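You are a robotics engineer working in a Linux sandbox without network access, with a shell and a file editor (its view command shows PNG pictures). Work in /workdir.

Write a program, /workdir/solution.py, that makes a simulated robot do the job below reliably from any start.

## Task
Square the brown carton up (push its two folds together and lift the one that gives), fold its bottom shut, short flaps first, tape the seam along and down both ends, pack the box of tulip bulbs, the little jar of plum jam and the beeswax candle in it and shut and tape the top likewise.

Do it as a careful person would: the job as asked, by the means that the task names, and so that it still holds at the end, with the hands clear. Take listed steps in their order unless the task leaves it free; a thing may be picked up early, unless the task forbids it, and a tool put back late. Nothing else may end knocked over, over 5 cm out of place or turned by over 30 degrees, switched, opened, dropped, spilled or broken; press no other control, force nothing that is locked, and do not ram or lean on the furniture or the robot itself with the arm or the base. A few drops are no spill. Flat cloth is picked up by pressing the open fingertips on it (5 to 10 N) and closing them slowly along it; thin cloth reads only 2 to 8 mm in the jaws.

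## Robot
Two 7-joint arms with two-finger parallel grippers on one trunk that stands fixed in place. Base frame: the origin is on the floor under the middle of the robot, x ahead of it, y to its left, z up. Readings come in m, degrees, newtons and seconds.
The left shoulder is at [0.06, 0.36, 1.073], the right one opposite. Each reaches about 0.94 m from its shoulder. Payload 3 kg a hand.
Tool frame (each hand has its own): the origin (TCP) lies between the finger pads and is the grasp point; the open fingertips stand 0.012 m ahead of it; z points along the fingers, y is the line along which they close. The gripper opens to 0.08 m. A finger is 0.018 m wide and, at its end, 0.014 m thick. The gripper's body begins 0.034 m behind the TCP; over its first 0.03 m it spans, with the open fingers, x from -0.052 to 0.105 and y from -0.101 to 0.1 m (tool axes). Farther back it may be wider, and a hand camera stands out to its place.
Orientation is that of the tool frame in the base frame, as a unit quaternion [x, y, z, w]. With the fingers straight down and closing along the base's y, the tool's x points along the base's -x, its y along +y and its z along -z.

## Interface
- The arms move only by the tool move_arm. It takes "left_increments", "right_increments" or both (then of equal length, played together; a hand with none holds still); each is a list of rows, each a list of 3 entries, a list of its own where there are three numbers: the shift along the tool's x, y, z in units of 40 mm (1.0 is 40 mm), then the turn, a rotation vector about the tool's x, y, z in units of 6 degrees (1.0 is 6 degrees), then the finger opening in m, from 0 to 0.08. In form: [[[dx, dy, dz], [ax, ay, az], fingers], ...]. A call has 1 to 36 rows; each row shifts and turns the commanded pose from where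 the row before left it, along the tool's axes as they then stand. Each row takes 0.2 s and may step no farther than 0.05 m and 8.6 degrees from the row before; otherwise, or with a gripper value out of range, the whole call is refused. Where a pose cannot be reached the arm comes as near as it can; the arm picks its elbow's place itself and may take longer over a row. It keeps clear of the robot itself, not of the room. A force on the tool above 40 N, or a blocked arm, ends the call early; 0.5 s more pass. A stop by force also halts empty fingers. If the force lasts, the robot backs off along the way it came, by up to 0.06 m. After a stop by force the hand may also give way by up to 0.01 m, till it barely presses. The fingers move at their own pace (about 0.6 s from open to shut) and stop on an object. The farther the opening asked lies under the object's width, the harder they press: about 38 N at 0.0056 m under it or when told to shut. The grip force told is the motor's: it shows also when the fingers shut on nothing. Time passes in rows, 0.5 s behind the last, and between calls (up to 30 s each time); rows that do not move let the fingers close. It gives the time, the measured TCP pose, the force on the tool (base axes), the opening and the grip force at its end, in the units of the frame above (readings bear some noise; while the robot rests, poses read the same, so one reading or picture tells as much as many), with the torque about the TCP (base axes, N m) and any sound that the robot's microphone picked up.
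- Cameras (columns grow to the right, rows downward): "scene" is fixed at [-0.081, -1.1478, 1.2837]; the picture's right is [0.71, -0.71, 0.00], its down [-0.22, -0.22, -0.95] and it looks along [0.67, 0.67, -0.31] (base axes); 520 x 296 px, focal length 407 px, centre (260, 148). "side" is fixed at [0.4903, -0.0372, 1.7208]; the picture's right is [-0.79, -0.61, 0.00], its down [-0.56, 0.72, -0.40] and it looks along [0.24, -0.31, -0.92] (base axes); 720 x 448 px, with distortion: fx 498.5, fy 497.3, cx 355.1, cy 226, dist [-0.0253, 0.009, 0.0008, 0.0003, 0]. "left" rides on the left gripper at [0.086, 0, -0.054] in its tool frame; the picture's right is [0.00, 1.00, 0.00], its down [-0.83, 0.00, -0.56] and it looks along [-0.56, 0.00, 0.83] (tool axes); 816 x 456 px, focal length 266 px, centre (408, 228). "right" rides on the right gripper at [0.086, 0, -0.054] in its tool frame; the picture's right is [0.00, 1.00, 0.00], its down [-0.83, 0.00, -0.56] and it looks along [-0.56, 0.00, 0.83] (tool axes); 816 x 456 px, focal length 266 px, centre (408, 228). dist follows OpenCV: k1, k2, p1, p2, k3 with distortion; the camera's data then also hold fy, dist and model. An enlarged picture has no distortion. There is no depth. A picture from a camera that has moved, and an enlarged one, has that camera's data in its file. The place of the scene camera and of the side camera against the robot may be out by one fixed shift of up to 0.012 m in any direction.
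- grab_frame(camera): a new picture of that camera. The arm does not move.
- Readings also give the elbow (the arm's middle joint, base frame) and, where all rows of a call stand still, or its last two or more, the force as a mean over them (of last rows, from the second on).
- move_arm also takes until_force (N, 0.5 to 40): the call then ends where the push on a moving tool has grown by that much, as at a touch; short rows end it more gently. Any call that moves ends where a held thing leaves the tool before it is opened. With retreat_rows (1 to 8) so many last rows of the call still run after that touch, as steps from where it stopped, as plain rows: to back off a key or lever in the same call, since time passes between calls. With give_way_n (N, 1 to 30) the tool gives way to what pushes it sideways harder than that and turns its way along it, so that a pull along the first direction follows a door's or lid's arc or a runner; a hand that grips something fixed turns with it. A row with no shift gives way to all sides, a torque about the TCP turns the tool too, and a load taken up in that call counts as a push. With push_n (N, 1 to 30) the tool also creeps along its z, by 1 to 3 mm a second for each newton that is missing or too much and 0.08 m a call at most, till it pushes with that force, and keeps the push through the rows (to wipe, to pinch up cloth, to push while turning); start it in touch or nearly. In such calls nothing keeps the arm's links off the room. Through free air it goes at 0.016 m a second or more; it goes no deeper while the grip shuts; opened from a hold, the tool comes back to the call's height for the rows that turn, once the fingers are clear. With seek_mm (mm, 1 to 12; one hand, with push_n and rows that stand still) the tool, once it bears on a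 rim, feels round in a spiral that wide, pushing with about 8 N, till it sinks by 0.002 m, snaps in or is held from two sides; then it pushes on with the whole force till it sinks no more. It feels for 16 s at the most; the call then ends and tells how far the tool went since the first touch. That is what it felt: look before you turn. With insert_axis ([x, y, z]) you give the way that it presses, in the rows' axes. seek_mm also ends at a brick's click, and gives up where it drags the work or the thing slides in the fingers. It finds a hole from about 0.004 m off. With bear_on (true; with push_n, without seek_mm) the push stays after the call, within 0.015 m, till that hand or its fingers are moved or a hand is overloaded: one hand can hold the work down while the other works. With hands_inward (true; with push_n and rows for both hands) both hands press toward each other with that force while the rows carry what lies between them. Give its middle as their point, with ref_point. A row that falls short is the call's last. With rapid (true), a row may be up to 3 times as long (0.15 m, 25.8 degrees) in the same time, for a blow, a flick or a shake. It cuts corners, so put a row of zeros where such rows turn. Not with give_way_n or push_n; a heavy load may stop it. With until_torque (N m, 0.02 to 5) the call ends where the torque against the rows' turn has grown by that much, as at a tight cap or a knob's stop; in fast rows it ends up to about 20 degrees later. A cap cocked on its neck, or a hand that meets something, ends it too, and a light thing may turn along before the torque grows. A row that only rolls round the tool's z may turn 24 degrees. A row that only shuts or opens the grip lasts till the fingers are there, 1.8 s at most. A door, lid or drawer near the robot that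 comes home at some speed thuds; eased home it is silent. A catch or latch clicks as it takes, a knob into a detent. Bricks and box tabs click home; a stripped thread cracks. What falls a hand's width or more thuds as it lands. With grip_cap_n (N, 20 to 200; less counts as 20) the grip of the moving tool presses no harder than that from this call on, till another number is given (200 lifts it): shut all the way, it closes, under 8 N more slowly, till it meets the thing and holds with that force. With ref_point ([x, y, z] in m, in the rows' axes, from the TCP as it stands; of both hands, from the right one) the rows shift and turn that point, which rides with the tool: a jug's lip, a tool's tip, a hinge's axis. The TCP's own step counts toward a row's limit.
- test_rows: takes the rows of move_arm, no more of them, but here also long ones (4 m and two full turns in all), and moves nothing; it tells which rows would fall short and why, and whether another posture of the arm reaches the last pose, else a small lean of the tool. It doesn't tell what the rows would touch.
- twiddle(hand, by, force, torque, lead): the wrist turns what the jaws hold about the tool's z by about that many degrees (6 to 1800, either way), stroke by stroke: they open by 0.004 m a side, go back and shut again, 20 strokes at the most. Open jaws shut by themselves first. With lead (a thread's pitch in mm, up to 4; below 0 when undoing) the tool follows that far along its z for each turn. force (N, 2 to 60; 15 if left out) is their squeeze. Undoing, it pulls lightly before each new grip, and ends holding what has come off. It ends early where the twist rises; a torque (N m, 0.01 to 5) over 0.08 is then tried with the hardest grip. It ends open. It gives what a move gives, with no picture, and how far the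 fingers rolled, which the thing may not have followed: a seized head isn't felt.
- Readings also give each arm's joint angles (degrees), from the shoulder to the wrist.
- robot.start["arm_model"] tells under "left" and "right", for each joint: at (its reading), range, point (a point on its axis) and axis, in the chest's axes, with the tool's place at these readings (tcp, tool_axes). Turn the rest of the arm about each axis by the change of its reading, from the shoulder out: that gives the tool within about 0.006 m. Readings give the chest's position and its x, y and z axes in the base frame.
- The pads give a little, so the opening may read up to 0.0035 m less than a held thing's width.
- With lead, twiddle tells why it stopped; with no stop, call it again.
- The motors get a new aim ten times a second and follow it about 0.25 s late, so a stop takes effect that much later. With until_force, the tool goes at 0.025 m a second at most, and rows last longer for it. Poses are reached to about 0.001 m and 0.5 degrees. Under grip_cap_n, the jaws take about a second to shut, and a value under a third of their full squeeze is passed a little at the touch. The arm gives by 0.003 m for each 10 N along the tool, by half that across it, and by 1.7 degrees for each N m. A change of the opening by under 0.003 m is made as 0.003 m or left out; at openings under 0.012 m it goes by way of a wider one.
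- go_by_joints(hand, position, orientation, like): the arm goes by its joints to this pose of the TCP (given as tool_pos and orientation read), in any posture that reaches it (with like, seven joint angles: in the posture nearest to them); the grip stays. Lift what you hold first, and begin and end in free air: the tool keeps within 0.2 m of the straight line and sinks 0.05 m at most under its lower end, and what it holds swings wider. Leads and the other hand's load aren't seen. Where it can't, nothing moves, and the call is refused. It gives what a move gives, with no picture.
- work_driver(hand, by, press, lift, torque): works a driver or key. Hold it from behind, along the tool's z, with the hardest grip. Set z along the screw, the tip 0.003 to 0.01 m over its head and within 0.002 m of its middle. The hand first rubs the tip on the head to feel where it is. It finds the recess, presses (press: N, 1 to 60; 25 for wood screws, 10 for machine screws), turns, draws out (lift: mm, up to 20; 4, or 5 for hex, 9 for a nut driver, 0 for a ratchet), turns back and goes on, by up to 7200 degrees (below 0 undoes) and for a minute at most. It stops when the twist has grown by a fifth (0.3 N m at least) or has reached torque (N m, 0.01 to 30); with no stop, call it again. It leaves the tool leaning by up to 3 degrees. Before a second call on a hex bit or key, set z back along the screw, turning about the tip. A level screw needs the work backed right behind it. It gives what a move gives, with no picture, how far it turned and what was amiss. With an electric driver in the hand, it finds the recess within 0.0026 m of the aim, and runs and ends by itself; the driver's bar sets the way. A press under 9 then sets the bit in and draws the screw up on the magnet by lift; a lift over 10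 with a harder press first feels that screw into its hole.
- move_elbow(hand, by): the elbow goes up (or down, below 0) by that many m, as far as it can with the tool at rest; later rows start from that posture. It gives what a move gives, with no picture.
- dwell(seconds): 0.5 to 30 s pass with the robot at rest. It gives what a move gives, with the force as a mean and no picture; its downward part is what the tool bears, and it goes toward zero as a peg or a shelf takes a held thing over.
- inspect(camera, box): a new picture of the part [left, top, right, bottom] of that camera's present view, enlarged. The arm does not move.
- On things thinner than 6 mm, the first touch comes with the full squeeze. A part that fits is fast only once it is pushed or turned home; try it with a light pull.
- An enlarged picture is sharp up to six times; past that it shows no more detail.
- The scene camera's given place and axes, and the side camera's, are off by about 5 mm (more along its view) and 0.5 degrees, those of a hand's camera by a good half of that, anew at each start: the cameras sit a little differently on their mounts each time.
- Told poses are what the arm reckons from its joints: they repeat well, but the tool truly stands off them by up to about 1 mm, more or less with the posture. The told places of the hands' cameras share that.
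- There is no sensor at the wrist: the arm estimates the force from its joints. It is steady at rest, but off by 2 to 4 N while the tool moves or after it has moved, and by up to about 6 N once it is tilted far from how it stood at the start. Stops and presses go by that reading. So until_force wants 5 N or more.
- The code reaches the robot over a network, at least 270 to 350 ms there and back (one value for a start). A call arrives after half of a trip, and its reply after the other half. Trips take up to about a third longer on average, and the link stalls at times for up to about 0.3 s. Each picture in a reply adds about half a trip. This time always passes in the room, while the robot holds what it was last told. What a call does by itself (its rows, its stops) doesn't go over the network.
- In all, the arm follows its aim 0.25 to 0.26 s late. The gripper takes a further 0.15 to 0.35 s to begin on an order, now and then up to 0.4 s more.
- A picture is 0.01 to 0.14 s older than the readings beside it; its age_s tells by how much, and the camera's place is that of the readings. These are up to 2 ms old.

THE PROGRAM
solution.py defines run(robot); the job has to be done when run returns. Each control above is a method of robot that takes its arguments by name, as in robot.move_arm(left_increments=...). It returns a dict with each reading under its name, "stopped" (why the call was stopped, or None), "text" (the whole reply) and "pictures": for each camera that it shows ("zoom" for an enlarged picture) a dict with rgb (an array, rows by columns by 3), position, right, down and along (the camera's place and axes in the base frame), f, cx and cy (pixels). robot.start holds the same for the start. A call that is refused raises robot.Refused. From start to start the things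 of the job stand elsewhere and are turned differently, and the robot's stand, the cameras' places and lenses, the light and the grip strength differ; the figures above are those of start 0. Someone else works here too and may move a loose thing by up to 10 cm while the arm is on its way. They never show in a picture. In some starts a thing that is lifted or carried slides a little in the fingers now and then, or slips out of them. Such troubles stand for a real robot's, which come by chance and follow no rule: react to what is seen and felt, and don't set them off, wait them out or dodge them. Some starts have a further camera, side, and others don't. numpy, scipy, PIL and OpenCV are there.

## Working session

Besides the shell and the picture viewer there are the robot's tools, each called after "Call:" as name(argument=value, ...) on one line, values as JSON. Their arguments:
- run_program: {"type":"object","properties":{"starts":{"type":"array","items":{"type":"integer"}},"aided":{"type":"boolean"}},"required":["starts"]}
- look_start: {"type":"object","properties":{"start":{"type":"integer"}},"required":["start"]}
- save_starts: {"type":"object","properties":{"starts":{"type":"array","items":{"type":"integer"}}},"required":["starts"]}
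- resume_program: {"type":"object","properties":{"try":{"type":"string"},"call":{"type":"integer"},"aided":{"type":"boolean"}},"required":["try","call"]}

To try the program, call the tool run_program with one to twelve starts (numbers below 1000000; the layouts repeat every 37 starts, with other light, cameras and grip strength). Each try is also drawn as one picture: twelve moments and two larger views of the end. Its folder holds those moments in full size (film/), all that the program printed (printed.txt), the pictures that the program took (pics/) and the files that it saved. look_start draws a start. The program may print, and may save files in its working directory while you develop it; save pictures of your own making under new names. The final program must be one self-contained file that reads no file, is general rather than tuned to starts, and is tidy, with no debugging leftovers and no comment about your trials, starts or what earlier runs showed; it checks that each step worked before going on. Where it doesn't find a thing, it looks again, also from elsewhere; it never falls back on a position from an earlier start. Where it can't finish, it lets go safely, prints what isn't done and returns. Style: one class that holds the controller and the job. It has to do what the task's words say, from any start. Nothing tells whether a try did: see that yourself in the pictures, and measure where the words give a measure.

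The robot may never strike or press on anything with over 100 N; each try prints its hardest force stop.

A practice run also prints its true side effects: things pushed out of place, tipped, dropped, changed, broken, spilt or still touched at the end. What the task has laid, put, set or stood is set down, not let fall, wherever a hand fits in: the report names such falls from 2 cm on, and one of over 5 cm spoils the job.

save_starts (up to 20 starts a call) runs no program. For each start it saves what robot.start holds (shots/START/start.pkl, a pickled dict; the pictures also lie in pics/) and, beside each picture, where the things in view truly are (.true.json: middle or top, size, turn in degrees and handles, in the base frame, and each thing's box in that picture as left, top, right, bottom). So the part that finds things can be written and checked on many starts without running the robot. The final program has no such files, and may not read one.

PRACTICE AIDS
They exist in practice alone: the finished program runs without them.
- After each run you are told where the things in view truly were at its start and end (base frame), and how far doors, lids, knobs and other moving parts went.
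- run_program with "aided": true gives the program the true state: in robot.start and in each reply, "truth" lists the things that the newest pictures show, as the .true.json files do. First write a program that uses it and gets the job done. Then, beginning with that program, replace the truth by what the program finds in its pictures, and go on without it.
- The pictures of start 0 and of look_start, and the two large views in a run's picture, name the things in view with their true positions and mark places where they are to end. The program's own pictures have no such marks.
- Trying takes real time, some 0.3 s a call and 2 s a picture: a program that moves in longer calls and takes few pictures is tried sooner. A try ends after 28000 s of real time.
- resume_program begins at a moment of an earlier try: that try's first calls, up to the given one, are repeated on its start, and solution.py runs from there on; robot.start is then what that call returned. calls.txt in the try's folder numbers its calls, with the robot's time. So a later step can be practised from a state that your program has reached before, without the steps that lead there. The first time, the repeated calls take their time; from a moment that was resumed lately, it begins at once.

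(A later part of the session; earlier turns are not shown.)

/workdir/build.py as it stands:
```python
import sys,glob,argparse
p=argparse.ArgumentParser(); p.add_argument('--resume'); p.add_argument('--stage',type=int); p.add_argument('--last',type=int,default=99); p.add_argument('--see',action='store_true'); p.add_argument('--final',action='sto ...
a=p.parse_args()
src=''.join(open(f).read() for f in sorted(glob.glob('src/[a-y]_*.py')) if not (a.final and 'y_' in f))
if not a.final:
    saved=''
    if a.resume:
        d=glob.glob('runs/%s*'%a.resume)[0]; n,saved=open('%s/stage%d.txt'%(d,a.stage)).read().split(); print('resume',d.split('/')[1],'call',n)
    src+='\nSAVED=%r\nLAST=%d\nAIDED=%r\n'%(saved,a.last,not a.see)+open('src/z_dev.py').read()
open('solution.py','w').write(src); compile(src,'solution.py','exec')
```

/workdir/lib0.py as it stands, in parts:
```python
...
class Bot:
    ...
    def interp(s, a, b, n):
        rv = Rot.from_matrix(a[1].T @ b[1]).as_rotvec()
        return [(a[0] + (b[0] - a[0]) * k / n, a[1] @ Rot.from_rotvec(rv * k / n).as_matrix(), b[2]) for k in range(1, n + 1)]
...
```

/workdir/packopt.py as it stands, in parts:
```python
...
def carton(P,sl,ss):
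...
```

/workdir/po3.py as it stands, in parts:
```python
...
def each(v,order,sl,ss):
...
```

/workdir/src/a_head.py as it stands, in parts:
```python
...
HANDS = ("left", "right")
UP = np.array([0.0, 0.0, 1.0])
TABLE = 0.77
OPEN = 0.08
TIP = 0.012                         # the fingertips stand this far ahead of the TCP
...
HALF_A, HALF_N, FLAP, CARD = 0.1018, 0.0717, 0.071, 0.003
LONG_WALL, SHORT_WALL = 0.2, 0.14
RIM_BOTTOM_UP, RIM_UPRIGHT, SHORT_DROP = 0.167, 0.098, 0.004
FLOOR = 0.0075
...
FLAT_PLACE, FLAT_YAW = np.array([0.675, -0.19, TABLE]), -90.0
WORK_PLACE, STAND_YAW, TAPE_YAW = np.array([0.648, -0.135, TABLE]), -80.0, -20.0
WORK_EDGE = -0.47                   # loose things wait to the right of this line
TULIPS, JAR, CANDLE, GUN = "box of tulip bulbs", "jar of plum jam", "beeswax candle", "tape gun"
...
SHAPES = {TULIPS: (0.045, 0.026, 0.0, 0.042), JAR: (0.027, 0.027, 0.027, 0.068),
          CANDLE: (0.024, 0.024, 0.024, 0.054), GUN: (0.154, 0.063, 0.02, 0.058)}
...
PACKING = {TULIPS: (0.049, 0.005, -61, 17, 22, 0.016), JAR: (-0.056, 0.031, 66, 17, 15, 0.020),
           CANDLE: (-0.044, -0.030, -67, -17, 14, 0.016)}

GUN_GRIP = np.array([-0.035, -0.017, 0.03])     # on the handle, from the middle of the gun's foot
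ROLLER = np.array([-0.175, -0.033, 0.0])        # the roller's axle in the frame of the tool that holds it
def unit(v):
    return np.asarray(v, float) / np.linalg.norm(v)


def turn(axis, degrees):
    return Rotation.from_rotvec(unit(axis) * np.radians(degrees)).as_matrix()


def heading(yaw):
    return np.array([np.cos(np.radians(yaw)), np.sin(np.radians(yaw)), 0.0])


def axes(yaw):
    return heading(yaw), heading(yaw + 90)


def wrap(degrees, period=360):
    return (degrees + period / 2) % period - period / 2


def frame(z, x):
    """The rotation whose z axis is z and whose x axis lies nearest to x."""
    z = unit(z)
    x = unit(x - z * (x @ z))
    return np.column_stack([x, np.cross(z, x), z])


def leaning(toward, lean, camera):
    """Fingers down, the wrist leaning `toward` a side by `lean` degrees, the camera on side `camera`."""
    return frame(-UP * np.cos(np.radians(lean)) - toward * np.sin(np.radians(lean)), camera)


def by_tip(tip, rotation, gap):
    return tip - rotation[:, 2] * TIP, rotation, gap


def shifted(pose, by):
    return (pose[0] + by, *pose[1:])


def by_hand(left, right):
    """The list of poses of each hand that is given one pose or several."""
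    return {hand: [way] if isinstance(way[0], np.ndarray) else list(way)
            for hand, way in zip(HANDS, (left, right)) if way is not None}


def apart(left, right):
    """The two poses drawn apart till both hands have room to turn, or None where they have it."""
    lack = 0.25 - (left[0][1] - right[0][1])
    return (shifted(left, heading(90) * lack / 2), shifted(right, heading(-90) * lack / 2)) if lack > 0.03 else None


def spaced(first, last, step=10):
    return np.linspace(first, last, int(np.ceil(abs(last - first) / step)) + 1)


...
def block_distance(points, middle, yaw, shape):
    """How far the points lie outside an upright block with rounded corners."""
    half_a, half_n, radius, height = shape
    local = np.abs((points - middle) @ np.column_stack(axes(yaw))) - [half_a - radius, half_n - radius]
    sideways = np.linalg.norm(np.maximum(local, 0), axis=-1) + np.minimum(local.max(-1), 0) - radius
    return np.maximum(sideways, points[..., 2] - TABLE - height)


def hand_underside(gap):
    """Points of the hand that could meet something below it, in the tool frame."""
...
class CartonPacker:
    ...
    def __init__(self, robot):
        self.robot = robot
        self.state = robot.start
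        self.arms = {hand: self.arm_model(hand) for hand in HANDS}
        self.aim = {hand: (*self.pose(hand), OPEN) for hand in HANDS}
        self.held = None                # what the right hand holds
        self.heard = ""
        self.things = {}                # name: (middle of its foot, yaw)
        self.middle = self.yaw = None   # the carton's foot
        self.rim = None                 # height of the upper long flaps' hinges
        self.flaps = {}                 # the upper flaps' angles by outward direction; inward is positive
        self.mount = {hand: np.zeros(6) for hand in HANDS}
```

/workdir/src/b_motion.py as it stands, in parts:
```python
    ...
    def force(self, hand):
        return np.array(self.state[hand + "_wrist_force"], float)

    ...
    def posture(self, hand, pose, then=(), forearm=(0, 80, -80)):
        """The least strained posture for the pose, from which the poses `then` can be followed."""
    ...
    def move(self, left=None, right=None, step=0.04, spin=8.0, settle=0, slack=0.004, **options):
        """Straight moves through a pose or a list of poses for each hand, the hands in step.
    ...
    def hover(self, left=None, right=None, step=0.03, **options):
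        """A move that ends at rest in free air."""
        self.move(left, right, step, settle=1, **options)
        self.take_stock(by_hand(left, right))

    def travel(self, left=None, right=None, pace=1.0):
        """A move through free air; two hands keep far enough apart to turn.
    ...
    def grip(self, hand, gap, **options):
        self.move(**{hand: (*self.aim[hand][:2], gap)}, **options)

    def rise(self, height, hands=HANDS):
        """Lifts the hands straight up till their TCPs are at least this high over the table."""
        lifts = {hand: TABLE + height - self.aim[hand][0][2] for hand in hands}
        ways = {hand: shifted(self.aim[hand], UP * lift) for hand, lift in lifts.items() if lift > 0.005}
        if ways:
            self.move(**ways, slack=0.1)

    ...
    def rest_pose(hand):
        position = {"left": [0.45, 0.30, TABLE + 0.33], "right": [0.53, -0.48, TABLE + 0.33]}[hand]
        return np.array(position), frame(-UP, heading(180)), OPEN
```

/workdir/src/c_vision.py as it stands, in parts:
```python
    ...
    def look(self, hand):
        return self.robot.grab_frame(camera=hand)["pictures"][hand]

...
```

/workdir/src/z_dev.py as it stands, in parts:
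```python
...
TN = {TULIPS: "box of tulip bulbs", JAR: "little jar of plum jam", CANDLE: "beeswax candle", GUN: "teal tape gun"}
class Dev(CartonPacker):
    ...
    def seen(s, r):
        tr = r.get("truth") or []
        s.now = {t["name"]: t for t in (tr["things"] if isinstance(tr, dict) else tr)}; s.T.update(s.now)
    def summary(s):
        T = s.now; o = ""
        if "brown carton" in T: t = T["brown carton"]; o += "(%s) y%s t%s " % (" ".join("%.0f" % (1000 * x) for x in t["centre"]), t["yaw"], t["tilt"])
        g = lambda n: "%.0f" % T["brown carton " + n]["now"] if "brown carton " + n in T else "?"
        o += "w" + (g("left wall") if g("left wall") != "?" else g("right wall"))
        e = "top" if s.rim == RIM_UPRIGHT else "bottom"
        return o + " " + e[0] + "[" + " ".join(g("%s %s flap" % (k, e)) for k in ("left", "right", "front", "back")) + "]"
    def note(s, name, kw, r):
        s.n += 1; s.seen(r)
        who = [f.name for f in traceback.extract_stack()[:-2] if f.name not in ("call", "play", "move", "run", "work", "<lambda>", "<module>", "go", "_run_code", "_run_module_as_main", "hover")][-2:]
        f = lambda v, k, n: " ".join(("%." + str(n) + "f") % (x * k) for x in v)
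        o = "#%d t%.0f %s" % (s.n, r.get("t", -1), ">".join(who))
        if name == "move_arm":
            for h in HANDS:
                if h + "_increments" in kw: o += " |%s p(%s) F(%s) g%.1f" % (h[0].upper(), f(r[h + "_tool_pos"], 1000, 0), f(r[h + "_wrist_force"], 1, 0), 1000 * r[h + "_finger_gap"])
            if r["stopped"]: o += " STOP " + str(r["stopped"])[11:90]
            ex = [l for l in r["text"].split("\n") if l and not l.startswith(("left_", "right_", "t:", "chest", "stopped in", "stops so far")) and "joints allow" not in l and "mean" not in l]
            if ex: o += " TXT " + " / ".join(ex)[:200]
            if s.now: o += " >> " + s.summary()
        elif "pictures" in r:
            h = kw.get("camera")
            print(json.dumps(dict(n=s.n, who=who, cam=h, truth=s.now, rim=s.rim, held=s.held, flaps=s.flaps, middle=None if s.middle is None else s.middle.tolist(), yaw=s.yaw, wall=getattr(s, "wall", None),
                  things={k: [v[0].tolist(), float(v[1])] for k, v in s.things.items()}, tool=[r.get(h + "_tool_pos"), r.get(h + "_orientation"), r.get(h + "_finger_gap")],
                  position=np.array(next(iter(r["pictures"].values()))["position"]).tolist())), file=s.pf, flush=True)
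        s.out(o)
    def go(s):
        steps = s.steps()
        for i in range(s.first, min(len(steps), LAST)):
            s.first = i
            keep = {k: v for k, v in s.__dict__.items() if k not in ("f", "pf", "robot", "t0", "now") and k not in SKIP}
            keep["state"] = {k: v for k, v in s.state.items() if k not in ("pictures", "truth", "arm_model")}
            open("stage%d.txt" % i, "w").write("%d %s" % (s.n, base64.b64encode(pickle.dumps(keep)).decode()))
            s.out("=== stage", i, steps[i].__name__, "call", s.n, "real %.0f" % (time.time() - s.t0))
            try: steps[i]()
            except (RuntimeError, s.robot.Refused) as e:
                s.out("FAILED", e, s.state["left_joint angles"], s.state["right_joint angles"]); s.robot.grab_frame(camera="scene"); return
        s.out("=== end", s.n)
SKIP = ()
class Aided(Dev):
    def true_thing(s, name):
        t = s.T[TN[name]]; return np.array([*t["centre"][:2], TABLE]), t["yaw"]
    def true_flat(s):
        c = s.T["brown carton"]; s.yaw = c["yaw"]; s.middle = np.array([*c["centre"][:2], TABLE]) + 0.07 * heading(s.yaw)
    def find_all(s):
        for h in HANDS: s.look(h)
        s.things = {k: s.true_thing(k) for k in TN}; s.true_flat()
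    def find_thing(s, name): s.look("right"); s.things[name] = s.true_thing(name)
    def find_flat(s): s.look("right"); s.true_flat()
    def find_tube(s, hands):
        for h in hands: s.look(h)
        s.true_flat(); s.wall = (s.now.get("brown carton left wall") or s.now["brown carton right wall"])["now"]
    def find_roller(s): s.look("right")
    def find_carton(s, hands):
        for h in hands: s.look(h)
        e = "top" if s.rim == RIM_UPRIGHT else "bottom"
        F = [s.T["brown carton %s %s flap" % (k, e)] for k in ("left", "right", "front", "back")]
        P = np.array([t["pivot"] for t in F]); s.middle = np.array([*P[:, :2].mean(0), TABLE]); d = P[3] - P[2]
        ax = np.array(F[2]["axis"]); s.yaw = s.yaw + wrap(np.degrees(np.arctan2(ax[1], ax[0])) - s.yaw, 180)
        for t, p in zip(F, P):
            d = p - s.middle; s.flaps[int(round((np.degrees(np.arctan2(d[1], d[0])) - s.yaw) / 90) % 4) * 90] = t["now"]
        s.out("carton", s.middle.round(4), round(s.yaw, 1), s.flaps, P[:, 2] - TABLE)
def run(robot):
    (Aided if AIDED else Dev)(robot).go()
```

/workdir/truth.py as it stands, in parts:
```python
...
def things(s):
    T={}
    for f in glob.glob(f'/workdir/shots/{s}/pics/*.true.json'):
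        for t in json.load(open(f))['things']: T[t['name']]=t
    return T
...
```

```bash
cd /workdir && cp src/d_job.py tmp/d_job_1.py && cat > src/d_job.py <<'E'

    # ---------------------------------------------------------------- loose things

    def clearance(self, points, skip):
        """The least distance of the points from all loose things but one."""
        return np.min([block_distance(points, *place, SHAPES[name]).min(-1)
                       for name, place in self.things.items() if name != skip], axis=0)

    @staticmethod
    def grasp_pose(name, foot, yaw, pitch=0, depth=0.0, gap=OPEN):
        """The hand on an upright thing, its camera toward `yaw` and raised by `pitch` degrees."""
        if name == GUN:
            return foot + turn(UP, yaw) @ GUN_GRIP, frame(-UP, -heading(yaw)), min(gap, 0.06)
        return by_tip(foot + UP * (SHAPES[name][3] - depth), leaning(-heading(yaw), pitch, heading(yaw)), gap)

    def ease(self, name, pose):
        """How hard the pose is for the right hand: strain of the arm and lack of room."""
        room = self.clearance(pose[0] + hand_underside(pose[2]) @ pose[1].T, name)
        return self.posture("right", pose, forearm=(0,))[0] + 500 * max(0.0, 0.012 - room)

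    def pick(self, name, pitch=0, depth=0.0):
        """Takes a thing with the right hand and lifts it."""
        for _ in range(4):
            foot, yaw = self.things[name]
            options = {GUN: [0], TULIPS: [0, 180]}.get(name, range(0, 360, 30))
            twist = min(options, key=lambda twist: self.ease(name, self.grasp_pose(name, foot, yaw + twist, pitch, depth)))
            pose = self.grasp_pose(name, foot, yaw + twist, pitch, depth)
            self.travel(right=[shifted(pose, UP * (0.16 if name == GUN else 0.12)), pose])
            if self.find_thing(name) > 0.02:
                continue
            foot, yaw = self.things[name]
            pose = self.grasp_pose(name, foot, yaw + twist, pitch, depth)
            self.hover(right=shifted(pose, UP * 0.05))
            self.move(right=pose, step=0.02)
            self.grip("right", 0.0, grip_cap_n=200 if name == GUN else 20)
            if -0.007 < self.gap("right") - (HANDLE if name == GUN else 2 * SHAPES[name][1]) < 0.003:
                self.held = name
                self.move(right=shifted(self.aim["right"], UP * 0.085), step=0.02)
                return
            self.grip("right", pose[2])
            self.rise(0.18, ["right"])
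        raise RuntimeError("could not take hold of the " + name)

    def set_down(self, pose):
        """Lowers what the right hand holds till it stands, and lets it go."""
        self.hover(right=shifted(pose, UP * 0.02), step=0.025)
        self.move(right=shifted(pose, -UP * 0.003), step=0.004, until_force=6)
        self.held = None
        self.grip("right", min(OPEN, self.gap("right") + 0.014))

    def stand_down(self, name, foot, yaw, pitch=0, depth=0.0):
        """Carries the held thing to a place on the table."""
        pose = self.grasp_pose(name, foot, yaw, pitch, depth, 0.0)
        self.travel(right=[shifted(pose, UP * (0.22 if name == GUN else 0.085)), pose], pace=0.7)
        self.set_down(pose)
        self.things[name] = foot, yaw
        self.rise(0.18, ["right"])

    def free_spot(self, name, pitch, depth):
        """A place for a good outside the work area and off the flat carton's way there."""
        half_a, half_n = SHAPES[name][:2]
        ring = [(x * half_a, y * half_n, 0) for x, y in itertools.product((-1, 0, 1), repeat=2)]
        options = []
        for yaw in (90, 135, 180, 225, 270):
            feet = np.array([(x, y, TABLE) for x in np.arange(0.54, 0.84, 0.01) for y in np.arange(WORK_EDGE - 0.22, WORK_EDGE, 0.01)])
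            outline = feet[:, None] + ring @ turn(UP, yaw).T
            room = np.min([self.clearance(outline, name), WORK_EDGE + 0.02 - outline[..., 1].max(1), outline[..., 0].min(1) - 0.52]
                          + [block_distance(outline, self.middle + (FLAT_PLACE - self.middle) * part, self.yaw, (0.17, 0.119, 0, 0.01)).min(1)
                             for part in np.linspace(0, 1, 5)], axis=0)
            room = np.minimum(room, 0.035) - 0.04 * np.abs(feet[:, 0] - 0.68)
            for index in np.argsort(-room)[:12:4]:
                pose = self.grasp_pose(name, feet[index], yaw, pitch, depth, 2 * half_n + 0.014)
                options.append((self.ease(name, pose) - 100 * room[index], feet[index], yaw))
        return min(options, key=lambda option: option[0])[1:]

    def make_room(self):
        """Stands the goods aside that are where the carton is to be made up."""
        for name in (TULIPS, CANDLE, JAR):
            if self.things[name][0][1] + SHAPES[name][1] > WORK_EDGE:
                self.pick(name, 8, 0.02)
                self.stand_down(name, *self.free_spot(name, 8, 0.02), 8, 0.02)

    # ---------------------------------------------------------------- squaring up

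    @property
    def a(self):
        return heading(self.yaw)

    @property
    def n(self):
        return heading(self.yaw + 90)

    def approach(self, ways):
        """Travels over the carton and looks, till it is where the hands expect it. ways() gives their poses."""
        for _ in range(4):
            left, right = ways()
            self.travel(left, right)
            if self.find_carton(list(by_hand(left, right))) < 0.02:
                return
        raise RuntimeError("the carton is not where it was seen")

    def lay_flat(self):
        """Slides the flat carton to its place under the fingertips: with one hand till both reach it."""
        def hands(part, height):
            away, twist = FLAT_PLACE - self.middle, np.clip(wrap(FLAT_YAW - self.yaw), -50, 50)
            tip = self.middle + away * part + UP * (0.0095 + height)
            if not both:
                return None, by_tip(tip, leaning(heading(180), 8, heading(180)), OPEN)
            reach = 0.12 / max(1.0, 1.2 * abs(heading(-90 - twist / 2) @ self.n))
            out = heading(90 + twist * (part - 0.5))
            return [by_tip(tip + out * reach * side, frame(-UP, out * side), 0.03) for side in (1, -1)]

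        for _ in range(6):
            distance = np.linalg.norm(FLAT_PLACE - self.middle)
            if distance < 0.02 and abs(wrap(FLAT_YAW - self.yaw)) < 4:
                return
            both = distance < 0.05
            self.approach(lambda: together(hands(0, 0.14), hands(1, 0)))
            self.hover(*hands(0, 0.01))
            self.move(*hands(0, -0.005), step=0.004, settle=1)
            self.move(*together(*[hands(part, -0.005) for part in np.linspace(0, 1, 6)[1:]]), step=0.01, spin=3, settle=1)
            self.move(*together(hands(1, 0.03), hands(1, 0.12)), slack=0.05)
            self.rise(0.24, ["right"])
            self.middle, self.yaw = FLAT_PLACE, self.yaw + both * np.clip(wrap(FLAT_YAW - self.yaw), -50, 50)
            self.find_carton(["right"])
        raise RuntimeError("the flat carton would not slide to its place")

    def push_folds(self, extra):
        """Pushes the two folds together and lifts the one that gives; the left hand stays at its fold."""
        def finger(fold, out, lean, height):
            tilt = np.radians(lean)
            return by_tip(fold + out * 0.009 * np.cos(tilt) + UP * (0.009 * abs(np.sin(tilt)) + height), leaning(out, lean, out), 0.0)

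        def hands(angle, squeeze, height=0.0):
            a, swing = self.a, np.radians(angle)
            near = self.middle - a * (LONG_WALL + SHORT_WALL) / 2
            far = near + a * LONG_WALL + SHORT_WALL * (a * np.cos(swing) + UP * np.sin(swing))
            return (finger(near + a * squeeze, -a, np.interp(angle, [35, 75], [4, 30]), height + 0.0007),
                    finger(far - a * squeeze, a, np.interp(angle, [20, 45], [8, -8]), height - np.interp(angle, [25, 55], [0, 0.004])))

        start = self.wall
        self.approach(lambda: together(hands(start, -0.018, 0.12), hands(85, 0)))
        self.hover(*hands(start, -0.018, 0.012))
        self.move(*together(hands(start, -0.018), hands(start, 0.006)), step=0.004, settle=1)
        if start < 15:
            self.move(*together(*[hands(angle, squeeze + extra) for angle, squeeze in ((6, 0.009), (10, 0.012), (15, 0.012))]),
                      step=0.003, settle=1)
        self.move(*together(*[hands(angle, np.interp(angle, [20, 30, 45, 75, 85], [0.010, 0.005, 0.0025, 0.0025, 0]))
                              for angle in spaced(max(start, 20), 85, 5)]), step=0.01, spin=3, settle=1)
        self.move(right=[hands(angle, 0.002 - 0.0005 * (85 - angle))[1] for angle in spaced(80, 40)], step=0.015)
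        self.wall = max(start, 34)

    def corner_pose(self, angle, press):
        """The right fingertips astride the raised fold of the opened carton."""
        a, gap, swing = self.a, 0.024, np.radians(angle)
        rotation = leaning(a, 90 - np.interp(angle, [60, 90, 120, 170], [35, 48, 62, 85]), -self.n)
        fold = self.middle + a * (LONG_WALL - SHORT_WALL) / 2 + UP * 0.0035 + SHORT_WALL * (a * np.cos(swing) + UP * np.sin(swing))
        inward = -a * np.cos(swing / 2) - UP * np.sin(swing / 2)
        depth = gap / 2 / np.tan(swing / 2) - 0.0035 / np.sin(swing / 2)
        return by_tip(fold + inward * (depth + press), rotation, gap)

    def bend_square(self):
        """Bends the walls well past square, so that they spring back to square."""
        self.rise(0.2, ["right"])
        self.travel(right=[shifted(self.corner_pose(60, -0.10), UP * 0.04)] + [self.corner_pose(x, 0) for x in (45, 90, 135)])
        self.find_carton(["right"])
        if self.wall < 22:
            raise RuntimeError("the flat carton did not open")
        self.move(right=self.corner_pose(self.wall, -0.025), step=0.03)
        self.move(right=self.corner_pose(self.wall, 0.008), step=0.005)
        self.move(right=[self.corner_pose(angle, 0.008) for angle in spaced(self.wall + 3, 75, 5)], step=0.01, spin=3)
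        angles, backing = spaced(78, 108, 5), self.aim["left"]
        self.move([shifted(backing, -self.a * 0.0013 * (angle - 76)) for angle in angles],
                  [shifted(self.corner_pose(angle, 0.006), -UP * 0.002) for angle in angles], step=0.01, spin=3)
        self.move(left=[shifted(self.aim["left"], UP * up - self.a * back) for up, back in ((0.01, 0.03), (0.25, 0.04))], slack=0.05)
        angle = 125
        self.move(right=[self.corner_pose(x, 0.006) for x in spaced(110, angle, 5)], step=0.01, spin=3, settle=2)
        while angle < 140 and np.linalg.norm(self.force("right")) < 15:
            angle += 4
            self.move(right=self.corner_pose(angle, 0.006), step=0.005, settle=2)
        self.move(right=[self.corner_pose(x, 0.003 - 0.0006 * max(0, 110 - x)) for x in spaced(angle, 70)], step=0.015, spin=3)
        self.move(right=shifted(self.corner_pose(75, -0.11), UP * 0.05))
        self.wall = 87
        self.find_carton(HANDS)

    def square_up(self):
        for extra in (0.0, 0.003, 0.005):
            if self.wall < 15:
                self.lay_flat()
            self.push_folds(extra)
            self.bend_square()
            if abs(self.wall - 90) < 15:
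                return
        raise RuntimeError("the carton does not stay square")

    # ---------------------------------------------------------------- moving the carton

    @staticmethod
    def clamp_pose(point, inward, toward, tilt, gap):
        """Fingertips flat on a wall at `point`, the fingers tilted `toward` a direction along it."""
        tilt = np.radians(tilt)
        rotation = frame(inward * np.cos(tilt) + toward * np.sin(tilt), -toward)
        return by_tip(point - inward * 0.009 * abs(np.sin(tilt)), rotation, gap)

    def carry(self, clamp, lift, squeeze):
        """Takes the carton between both hands along clamp(side, part, squeeze), part from 0 to 1."""
        def hands(part, press, height=0.0):
            return [shifted(clamp(side, part, press), UP * height) for side in (-1, 1)]

        parts = np.linspace(0, 1, 19)
        self.approach(lambda: together(hands(0, -0.05, 0.14), *[hands(part, 0, lift(part)) for part in parts[::3]]))
        self.hover(*together(hands(0, -0.04), hands(0, -0.012)))
        self.move(*hands(0, squeeze), step=0.004, settle=2)
        self.check_clamp()
        self.move(*hands(0, squeeze, lift(0)), step=0.01)
        self.move(*together(*[hands(part, squeeze, lift(part)) for part in parts[1:]]), step=0.02, spin=5, settle=1)
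        self.check_clamp()
        self.move(*hands(1, squeeze, -0.001), step=0.004, settle=1)
        self.move(*hands(1, -0.03), step=0.01)
        self.move(*hands(1, -0.06, 0.2), slack=0.05)

    def check_clamp(self):
        between = unit(self.pose("left")[0] - self.pose("right")[0])
        if (self.force("left") - self.force("right")) @ between / 2 < 3:
            raise RuntimeError("the carton is not between the hands")

    def stand_bottom_up(self):
        """Tips the squared tube onto its top flaps."""
        def clamp(side, part, squeeze):
            swing = np.radians(self.wall)
            start = self.middle + self.a * SHORT_WALL / 2 * (np.cos(swing) - 1) + UP * (0.003 + SHORT_WALL / 2 * np.sin(swing))
            a = heading(self.yaw + (STAND_YAW - self.yaw) * part)
            tipped = turn(a, -90 * part)
            point = start + (WORK_PLACE + UP * 0.118 - start) * part + tipped @ (UP + a / np.tan(swing)) * 0.02
            return self.clamp_pose(point + side * a * (HALF_A + CARD / 2 - squeeze), -side * a, tipped @ turn(a, 40) @ -UP, 10, 0.035)

        self.carry(clamp, lambda part: np.interp(part, [0, 1 / 3, 2 / 3, 1], [0.03, 0.06, 0.05, 0.02]), 0.004)
        self.stands(STAND_YAW, RIM_BOTTOM_UP)

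    def turn_over(self):
        """Turns the carton end over end onto its taped bottom."""
        def clamp(side, part, squeeze):
            start, n = self.middle + UP * 0.108, heading(self.yaw + (TAPE_YAW - self.yaw) * part + 90)
            point = start + (WORK_PLACE + UP * 0.063 - start) * part - side * n * (HALF_N + CARD / 2 - squeeze)
            return self.clamp_pose(point, side * n, turn(n, 180 * part) @ UP, np.interp(part, [0, 1 / 3, 2 / 3, 1], [-14, -6, 6, 14]), 0.05)

        self.carry(clamp, lambda part: np.interp(part, np.arange(7) / 6, [0.022, 0.075, 0.087, 0.085, 0.082, 0.07, 0.022]), 0.005)
        self.stands(TAPE_YAW, RIM_UPRIGHT)

    def stands(self, yaw, rim):
        """Looks at the carton that was just set down with its upper flaps standing."""
        self.middle, self.yaw, self.rim, self.wall = WORK_PLACE, yaw, rim, 90
        self.flaps = dict.fromkeys((0, 90, 180, 270), 0.0)
        self.view_carton()

    def view_carton(self):
        """Looks at the standing carton with both hands, from the two sides that they reach best."""
        out = self.n if self.yaw > -50 else -self.a
        self.rise(self.rim + 0.11)
        self.travel(*[(self.middle + out * 0.13 * side + UP * (self.rim + 0.17), frame(-UP, out * side), OPEN) for side in (1, -1)])
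        self.find_carton(HANDS)

    def swing_round(self):
        """Slides the open carton to the taping place by a standing long flap."""
        def pinch(part, gap, height=0.0):
            a, n = axes(self.yaw + (TAPE_YAW - self.yaw) * part)
            return self.middle + (WORK_PLACE - self.middle) * part - n * HALF_N + UP * (self.rim + 0.051 + height), frame(-UP, -a), gap

        for _ in range(3):
            if np.linalg.norm(WORK_PLACE - self.middle) < 0.015 and abs(TAPE_YAW - self.yaw) < 5:
                return
            self.travel(left=self.rest_pose("left"))
            self.approach(lambda: (None, [pinch(0, 0.04, 0.09), pinch(1, 0.04)]))
            self.move(right=[pinch(0, 0.04, 0.05), pinch(0, 0.04)], step=0.02)
            self.grip("right", 0.0, grip_cap_n=20)
            self.move(right=[pinch(part, 0.0, 0.001) for part in np.linspace(0, 1, 7)[1:]], step=0.015, spin=5)
            self.grip("right", 0.04)
            self.middle, self.yaw = WORK_PLACE, TAPE_YAW
            self.view_carton()
        raise RuntimeError("the carton would not slide to the taping place")

    # ---------------------------------------------------------------- flaps

    def flap_frame(self, flap, angle):
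        """The middle of the flap's hinge, the direction to its free edge and its outer face's normal."""
        out, fold = heading(self.yaw + flap), np.radians(angle)
        reach, height = (HALF_N, self.rim) if flap % 180 else (HALF_A, self.rim - SHORT_DROP)
        return self.middle + out * reach + UP * height, UP * np.cos(fold) - out * np.sin(fold), out * np.cos(fold) + UP * np.sin(fold)

    def on_flap(self, flap, angle, side, rotation, radius, clear=0.0):
        """Where a fingertip touches the flap's outer (side 1) or inner (side -1) face."""
        hinge, along, face = self.flap_frame(flap, angle)
        x, y, z = rotation.T
        face, point = face * side, hinge + along * radius
        if z @ face > 0:                # the flap's edge bears on the finger's flank
            face, point = unit(face - z * (z @ face)), hinge + along * FLAP + z * (FLAP - radius)
        return point + face * (CARD / 2 + clear + 0.009 * abs(face @ x) + 0.007 * abs(face @ y))

    def both_fingers(self, flap, angle, side, lean, clear=0.0, radius=0.056, gap=0.04, roll=0):
        """Both fingertips side by side on a flap, the camera outward; `roll` leans the wrist along the hinge."""
        out = heading(self.yaw + flap)
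        rotation = turn(out, roll) @ leaning(out, lean, out)
        return by_tip(self.on_flap(flap, angle, side, rotation, radius, clear), rotation, gap)

    def sweep(self, flaps, pose, last):
        """Moves two opposite flaps at once, so that the pushes cancel. pose(flap, angle, clear)."""
        def hands(angle, clear=0.0, height=0.0):
            return [shifted(pose(flap, angle, clear), UP * height) for flap in flaps]

        first = (min if last > 0 else max)(self.flaps[flap] for flap in flaps)
        angles, back = spaced(first, last), spaced(last, 0.45 * last)
        self.rise(self.rim + 0.13)
        self.approach(lambda: together(hands(first, 0.013, 0.09), *[hands(angle) for angle in angles[::3]]))
        self.move(*together(hands(first, 0.013, 0.05), hands(first, 0.013)), step=0.025)
        self.move(*together(*map(hands, angles)), step=0.012, settle=2)
        self.move(*together(*map(hands, back), hands(back[-1], 0.01, 0.03)), step=0.015)
        self.flaps.update(dict.fromkeys(flaps, 0.5 * last))

    def fold_bottom_shorts(self):
        """Folds the short flaps in deep, the hands passing between the standing long flaps."""
        def pose(flap, angle, clear):
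            out = heading(self.yaw + flap)
            rotation = leaning(out, 15, -self.n)
            tip = self.on_flap(flap, angle, 1, rotation, np.interp(angle, [45, 90, 135], [0.05, 0.042, 0.045]), clear)
            return by_tip(tip + rotation[:, 1] * np.sign(rotation[:, 1] @ out) * (OPEN / 2 + 0.007), rotation, OPEN)

        self.sweep((180, 0), pose, 135)
        self.view_carton()

    def spread_top(self):
        """Bends the top flaps outward, so that a hand can reach down into the carton."""
        self.sweep((90, 270), lambda flap, angle, clear: self.both_fingers(flap, angle, -1, 20, clear), -115)
        self.sweep((180, 0), lambda flap, angle, clear: self.both_fingers(
            flap, angle, -1, 12 if flap else 3, clear, gap=0.0, roll=np.interp(angle, [-100, -40], [10, 18])), -110)
        self.view_carton()

    def fold_top_shorts(self):
        def pose(flap, angle, clear):
            lean = np.interp(angle, [-60, 60], [10, 28] if flap else [-5, 18])
            return self.both_fingers(flap, angle, 1, lean, clear, np.interp(angle, [0, 45, 90], [0.057, 0.055, 0.04]), 0.0, 15)

        self.sweep((180, 0), pose, 106)
        self.view_carton()

    def hold_shorts(self):
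        """The left hand catches the far short flap with one finger, follows it in and so gets the other over the near one."""
        def pose(along, height, roll):
            rotation = turn(self.n, roll) @ leaning(self.n, 5, self.n)
            far_finger = self.middle + self.a * along + self.n * 0.047 + UP * (self.rim - SHORT_DROP + CARD / 2 + height)
            return by_tip(far_finger - rotation[:, 1] * np.sign(rotation[:, 1] @ self.a) * (OPEN / 2 + 0.007), rotation, OPEN)

        def on_edge(angle, height=0.0):
            return pose(HALF_A + 0.002 - FLAP * np.sin(np.radians(angle)), FLAP * np.cos(np.radians(angle)) + height, 15)

        self.approach(lambda: ([on_edge(40, 0.07), pose(0.047, 0, 0)], self.folding(270, min(self.flaps[270], 10), 0.03, 0.06)))
        start = min(self.flaps[0], 60)
        self.move(left=on_edge(start, 0.012), step=0.02)
        self.move(left=[on_edge(angle) for angle in spaced(start, start + 20, 5)] + [pose(0.047, -0.003, 0)], step=0.006, spin=3, settle=2)

    def folding(self, flap, angle, clear=0.0, height=0.0):
        """Both fingertips on a long flap that is being folded in."""
        out = heading(self.yaw + flap)
        if self.flaps[flap] < -15:
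            pose = self.both_fingers(flap, angle, 1, np.interp(angle, [-50, 30], [10, 28]), clear,
                                     np.interp(angle, [0, 45, 90], [0.057, 0.055, 0.037]), 0.02)
        else:                           # pressed on its edge, a standing flap folds without tipping the carton
            hinge, along, face = self.flap_frame(flap, angle)
            rotation = leaning(out, 28, out)
            tip = hinge + along * np.interp(angle, [0, 45, 60, 90], [0.069, 0.067, 0.06, 0.037])
            pose = by_tip(tip + face * np.interp(angle, [45, 90], [0.0015, 0.004]) - rotation[:, 2] * clear, rotation, 0.02)
        return shifted(pose, -self.a * 0.025 * (out @ self.n) + UP * (height - np.interp(angle, [80, 90], [0, 0.005])))

    def fold_longs(self):
        """Creases the long flaps down; the left hand holds the short flaps till the first long one lies on them."""
        def fold(hand, flap):
            start = min(self.flaps[flap], 10)
            self.travel(**{hand: [self.folding(flap, start, 0.03, 0.06), self.folding(flap, 90)]})
            self.move(**{hand: self.folding(flap, start, 0.016)}, step=0.02)
            self.move(**{hand: [self.folding(flap, angle) for angle in spaced(start, 90)]}, step=0.007, settle=2)
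            self.check_shut(hand)

        self.hold_shorts()
        fold("right", 270)
        self.move(left=[shifted(self.aim["left"], UP * up + self.n * out) for up, out in ((0.11, 0), (0.13, 0.06))], step=0.025)
        fold("left", 90)
        self.move(*[[shifted(self.aim[hand], UP * up + self.n * out * side) for up, out in ((0.03, 0.005), (0.06, 0.02), (0.11, 0.05))]
                    for hand, side in zip(HANDS, (1, -1))], step=0.015)
        self.flaps = {0: 88.0, 180: 88.0, 90: 40.0, 270: 40.0}
        self.view_carton()

    def hold_longs(self):
        """The left hand presses both long flaps shut at their near end, a finger on each."""
        def across(angle, height=0.0):
            hinge, along, face = self.flap_frame(90, angle)
            touch = hinge + along * 0.052 + face * CARD / 2 - self.middle
            tip = self.middle - self.a * 0.065 + UP * (touch[2] + 0.002 + height)
            return by_tip(tip, leaning(-self.a, 12, -self.a), min(OPEN, 2 * np.linalg.norm(touch[:2])))

        self.approach(lambda: ([across(30, 0.09), across(90)], None))
        self.hover(left=across(30, 0.025))
        self.move(left=[across(angle) for angle in spaced(30, 90)] + [across(90, -0.006)], step=0.005, settle=2)
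        self.check_shut("left")

    def check_shut(self, hand):
        """The hand must bear on a flap that lies level."""
        position, rotation = self.pose(hand)
        height = (position + rotation[:, 2] * TIP)[2] - 0.009 * abs(rotation[2, 0]) - TABLE - self.rim
        if self.force(hand)[2] < 4 or not -0.003 < height < 0.008:
            raise RuntimeError("a long flap did not fold flat")

    # ---------------------------------------------------------------- tape

    def gun_pose(self, along, height, lean):
        """The roller's axle at `along` on the seam and `height` over the top; the handle leans on by `lean`."""
        rotation = frame(self.n, UP * np.cos(np.radians(lean)) - self.a * np.sin(np.radians(lean)))
        return self.middle - self.a * along + UP * (self.rim + CARD + height) - rotation @ ROLLER, rotation, 0.0

    def tape(self):
        """Tapes up the far end, along the seam and down the near end, while the left hand holds the carton."""
        tail = -0.055

        def roll(*points, **options):
            self.move(right=[self.gun_pose(*point) for point in points], **options)

        def beside_seam(height):
            return by_tip(self.middle + self.n * 0.058 + UP * (self.rim + CARD + 0.005 + height), leaning(self.n, 32, self.n), OPEN)

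        self.pick(GUN)
        self.rise(0.3, ["right"])
        self.hold_longs()
        self.travel(right=[self.gun_pose(-0.16, 0.05, -25), self.gun_pose(0, 0, 10), self.gun_pose(0.11, tail, 60)], pace=0.75)
        self.find_roller()
        roll((-0.135, tail, -25), step=0.02, settle=1)
        self.heard = ""
        roll((-0.111, tail, -25), step=0.004, settle=2)
        roll((-0.111, 0.0, -25), step=0.005)
        roll((-0.110, 0.008, -25), (-0.104, 0.013, -25), (-0.095, 0.012, -22), step=0.003)
        roll((-0.08, 0.008, -15), (-0.05, 0.007, -10), step=0.005, settle=2)
        if "rip" not in self.heard:
            raise RuntimeError("the tape did not stick")
        lifted = shifted(self.aim["left"], UP * 0.07 - self.a * 0.02)
        self.move(left=lifted, step=0.015)
        self.move(left=shifted(lifted, self.n * 0.15))
        self.travel(left=[shifted(beside_seam(0.06), self.n * 0.07), beside_seam(0)])
        self.move(left=beside_seam(0.01), step=0.02)
        self.move(left=beside_seam(-0.006), step=0.004, settle=1)
        roll((0.0, 0.008, 10), (0.05, 0.008, 25), (0.095, 0.008, 40), step=0.008, settle=1)
        roll((0.102, 0.009, 45), (0.109, 0.006, 50), (0.112, 0.0, 55), (0.112, -0.01, 60), step=0.003)
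        roll((0.111, tail, 60), step=0.005, settle=2)
        lean = 44
        while "snap" not in self.heard and lean > 30:
            lean -= 4
            roll((0.111, tail, lean), step=0.008, spin=2, settle=2)
        if "snap" not in self.heard:
            raise RuntimeError("the tape was not cut")
        roll((0.16, tail, lean), step=0.008)
        self.move(shifted(self.aim["left"], UP * 0.1 + self.n * 0.08), self.gun_pose(0.17, 0.08, lean), step=0.02)
        roll((0.05, 0.15, 10))
        self.stand_down(GUN, *self.things[GUN])
        self.flaps = dict.fromkeys(self.flaps, 90.0)
        self.view_carton()

    # ---------------------------------------------------------------- packing

    def pack(self, name):
        along, across, bearing, roll, pitch, depth = PACKING[name]

        def inside(height):
            foot = self.middle + self.a * along + self.n * across + UP * (FLOOR + SHAPES[name][1] * abs(np.sin(np.radians(roll))))
            position, rotation, _ = self.grasp_pose(name, np.zeros(3), self.yaw + bearing, pitch, depth)
            tilt = turn(heading(self.yaw + bearing), roll)
            return foot + tilt @ position + UP * height, tilt @ rotation, 0.0

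        self.travel(left=(self.middle + self.n * 0.26 + UP * 0.24, leaning(self.n, 10, self.n), OPEN))
        self.pick(name, pitch, depth)
        self.rise(0.21, ["right"])
        self.travel(right=[inside(0.16), inside(0)], pace=0.6)
        self.find_carton(HANDS)
        self.hover(right=inside(0.15))
        self.set_down(inside(0))
        self.move(right=shifted(self.aim["right"], UP * 0.05), step=0.01)
        del self.things[name]
        self.view_carton()

    # ---------------------------------------------------------------- the job

    def steps(self):
        return [self.survey, self.make_room, self.square_up, self.stand_bottom_up,
                self.fold_bottom_shorts, self.swing_round, self.fold_longs, self.tape, self.turn_over, self.spread_top,
                lambda: self.pack(TULIPS), lambda: self.pack(JAR), lambda: self.pack(CANDLE),
                self.fold_top_shorts, self.fold_longs, self.tape]

    def recover(self):
        if self.held and self.gap("right") < 0.01:
            self.held = None
            self.grip("right", OPEN)
            self.rise(0.3)
            self.find_all()
            return True
E
python3 - <<'E'
p='src/a_head.py'; s=open(p).read()
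s=s.replace('''def apart(left''','''def together(*pairs):
    """From pairs of poses (left, right), the way of each hand; None for a hand without poses."""
    return [None if way[0] is None else way for way in zip(*pairs)]


def apart(left''')
s=s.replace("GUN_GRIP = np","HANDLE = 0.024                                  # the width of the gun's handle\nGUN_GRIP = np")
s=s.replace("        self.rim = None  ","        self.wall = 2.0                 # the angle between its walls\n        self.rim = None  ")
open(p,'w').write(s)
p='src/z_dev.py'; s=open(p).read()
s=s.replace('''            try: steps[i]()
            except (RuntimeError, s.robot.Refused) as e:
                s.out("FAILED", e, s.state["left_joint angles"], s.state["right_joint angles"]); s.robot.grab_frame(camera="scene"); return
''','''            for attempt in range(3):
                try: steps[i](); break
                except (RuntimeError, s.robot.Refused) as e:
                    s.out("FAILED", e, s.state["left_joint angles"], s.state["right_joint angles"]); s.robot.grab_frame(camera="scene")
                    if not s.recover(): return
''')
i=s.index("    def find_thing(s"); j=s.index('        e = "top" if s.rim == RIM_UPRIGHT else "bottom"\n        F =')
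s=s[:i]+'''    def find_thing(s, name):
        s.look("right"); old = s.things[name]; s.things[name] = s.true_thing(name); d = np.linalg.norm(old[0] - s.things[name][0])
        if name in (JAR, CANDLE): s.things[name] = (s.things[name][0], old[1])
        if name == TULIPS: s.things[name] = (s.things[name][0], old[1] + wrap(s.things[name][1] - old[1], 180))
        if d > 0.01: s.out("MOVED", name, d)
        return d
    def find_roller(s): s.look("right")
    def find_carton(s, hands):
        old = s.middle; s.true_carton(hands); d = np.linalg.norm(old - s.middle)
        if d > 0.015: s.out("MOVED carton", d)
        return d
    def true_carton(s, hands):
        for h in hands: s.look(h)
        if s.rim is None:
            s.true_flat(); s.wall = (s.now.get("brown carton left wall") or s.now["brown carton right wall"])["now"]; return
'''+s[j:]
s=s.replace("s.things = {k: s.true_thing(k) for k in TN}; s.true_flat()","s.things = {k: s.true_thing(k) for k in s.things or TN}\n        if s.rim is None: s.true_flat()")
s=s.replace('''s.out("carton", s.middle.round(4), round(s.yaw, 1), s.flaps, P[:, 2] - TABLE)''','')
s=s.replace('''        s.n += 1; s.seen(r)
''','''        s.n += 1; before = dict(s.T); s.seen(r)
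        for k, t in s.now.items():
            if k in before and k != TN.get(s.held) and "carton " not in k and (k != "brown carton" or name != "move_arm" or "swing" in [f.name for f in traceback.extract_stack()]):
                d = np.linalg.norm(np.array(t["centre"]) - before[k]["centre"])
                if d > 0.012: s.out("JUMP", k, before[k]["centre"], before[k].get("yaw"), t["centre"], t.get("yaw"), t.get("tilt"))
''')
open(p,'w').write(s)
E
python3 build.py; cat > sm <<'E'
#!/bin/bash
# summary of runs: failures, jumps, stops
cd /workdir; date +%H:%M; for d in $(ls -d runs/$1*); do echo "== $d $(grep '^===' $d/log.txt | tail -1)"; grep -E -B${2:-1} 'FAILED|JUMP' $d/log.txt | grep -v '^--' | cut -c1-${3:-230}; grep -E 'MOVED|out of reach|blocked' $d/log.txt | cut -c1-${3:-230}; cat $d/printed.txt | tail -5; done
E
chmod +x sm
```

```text
(no output)
```

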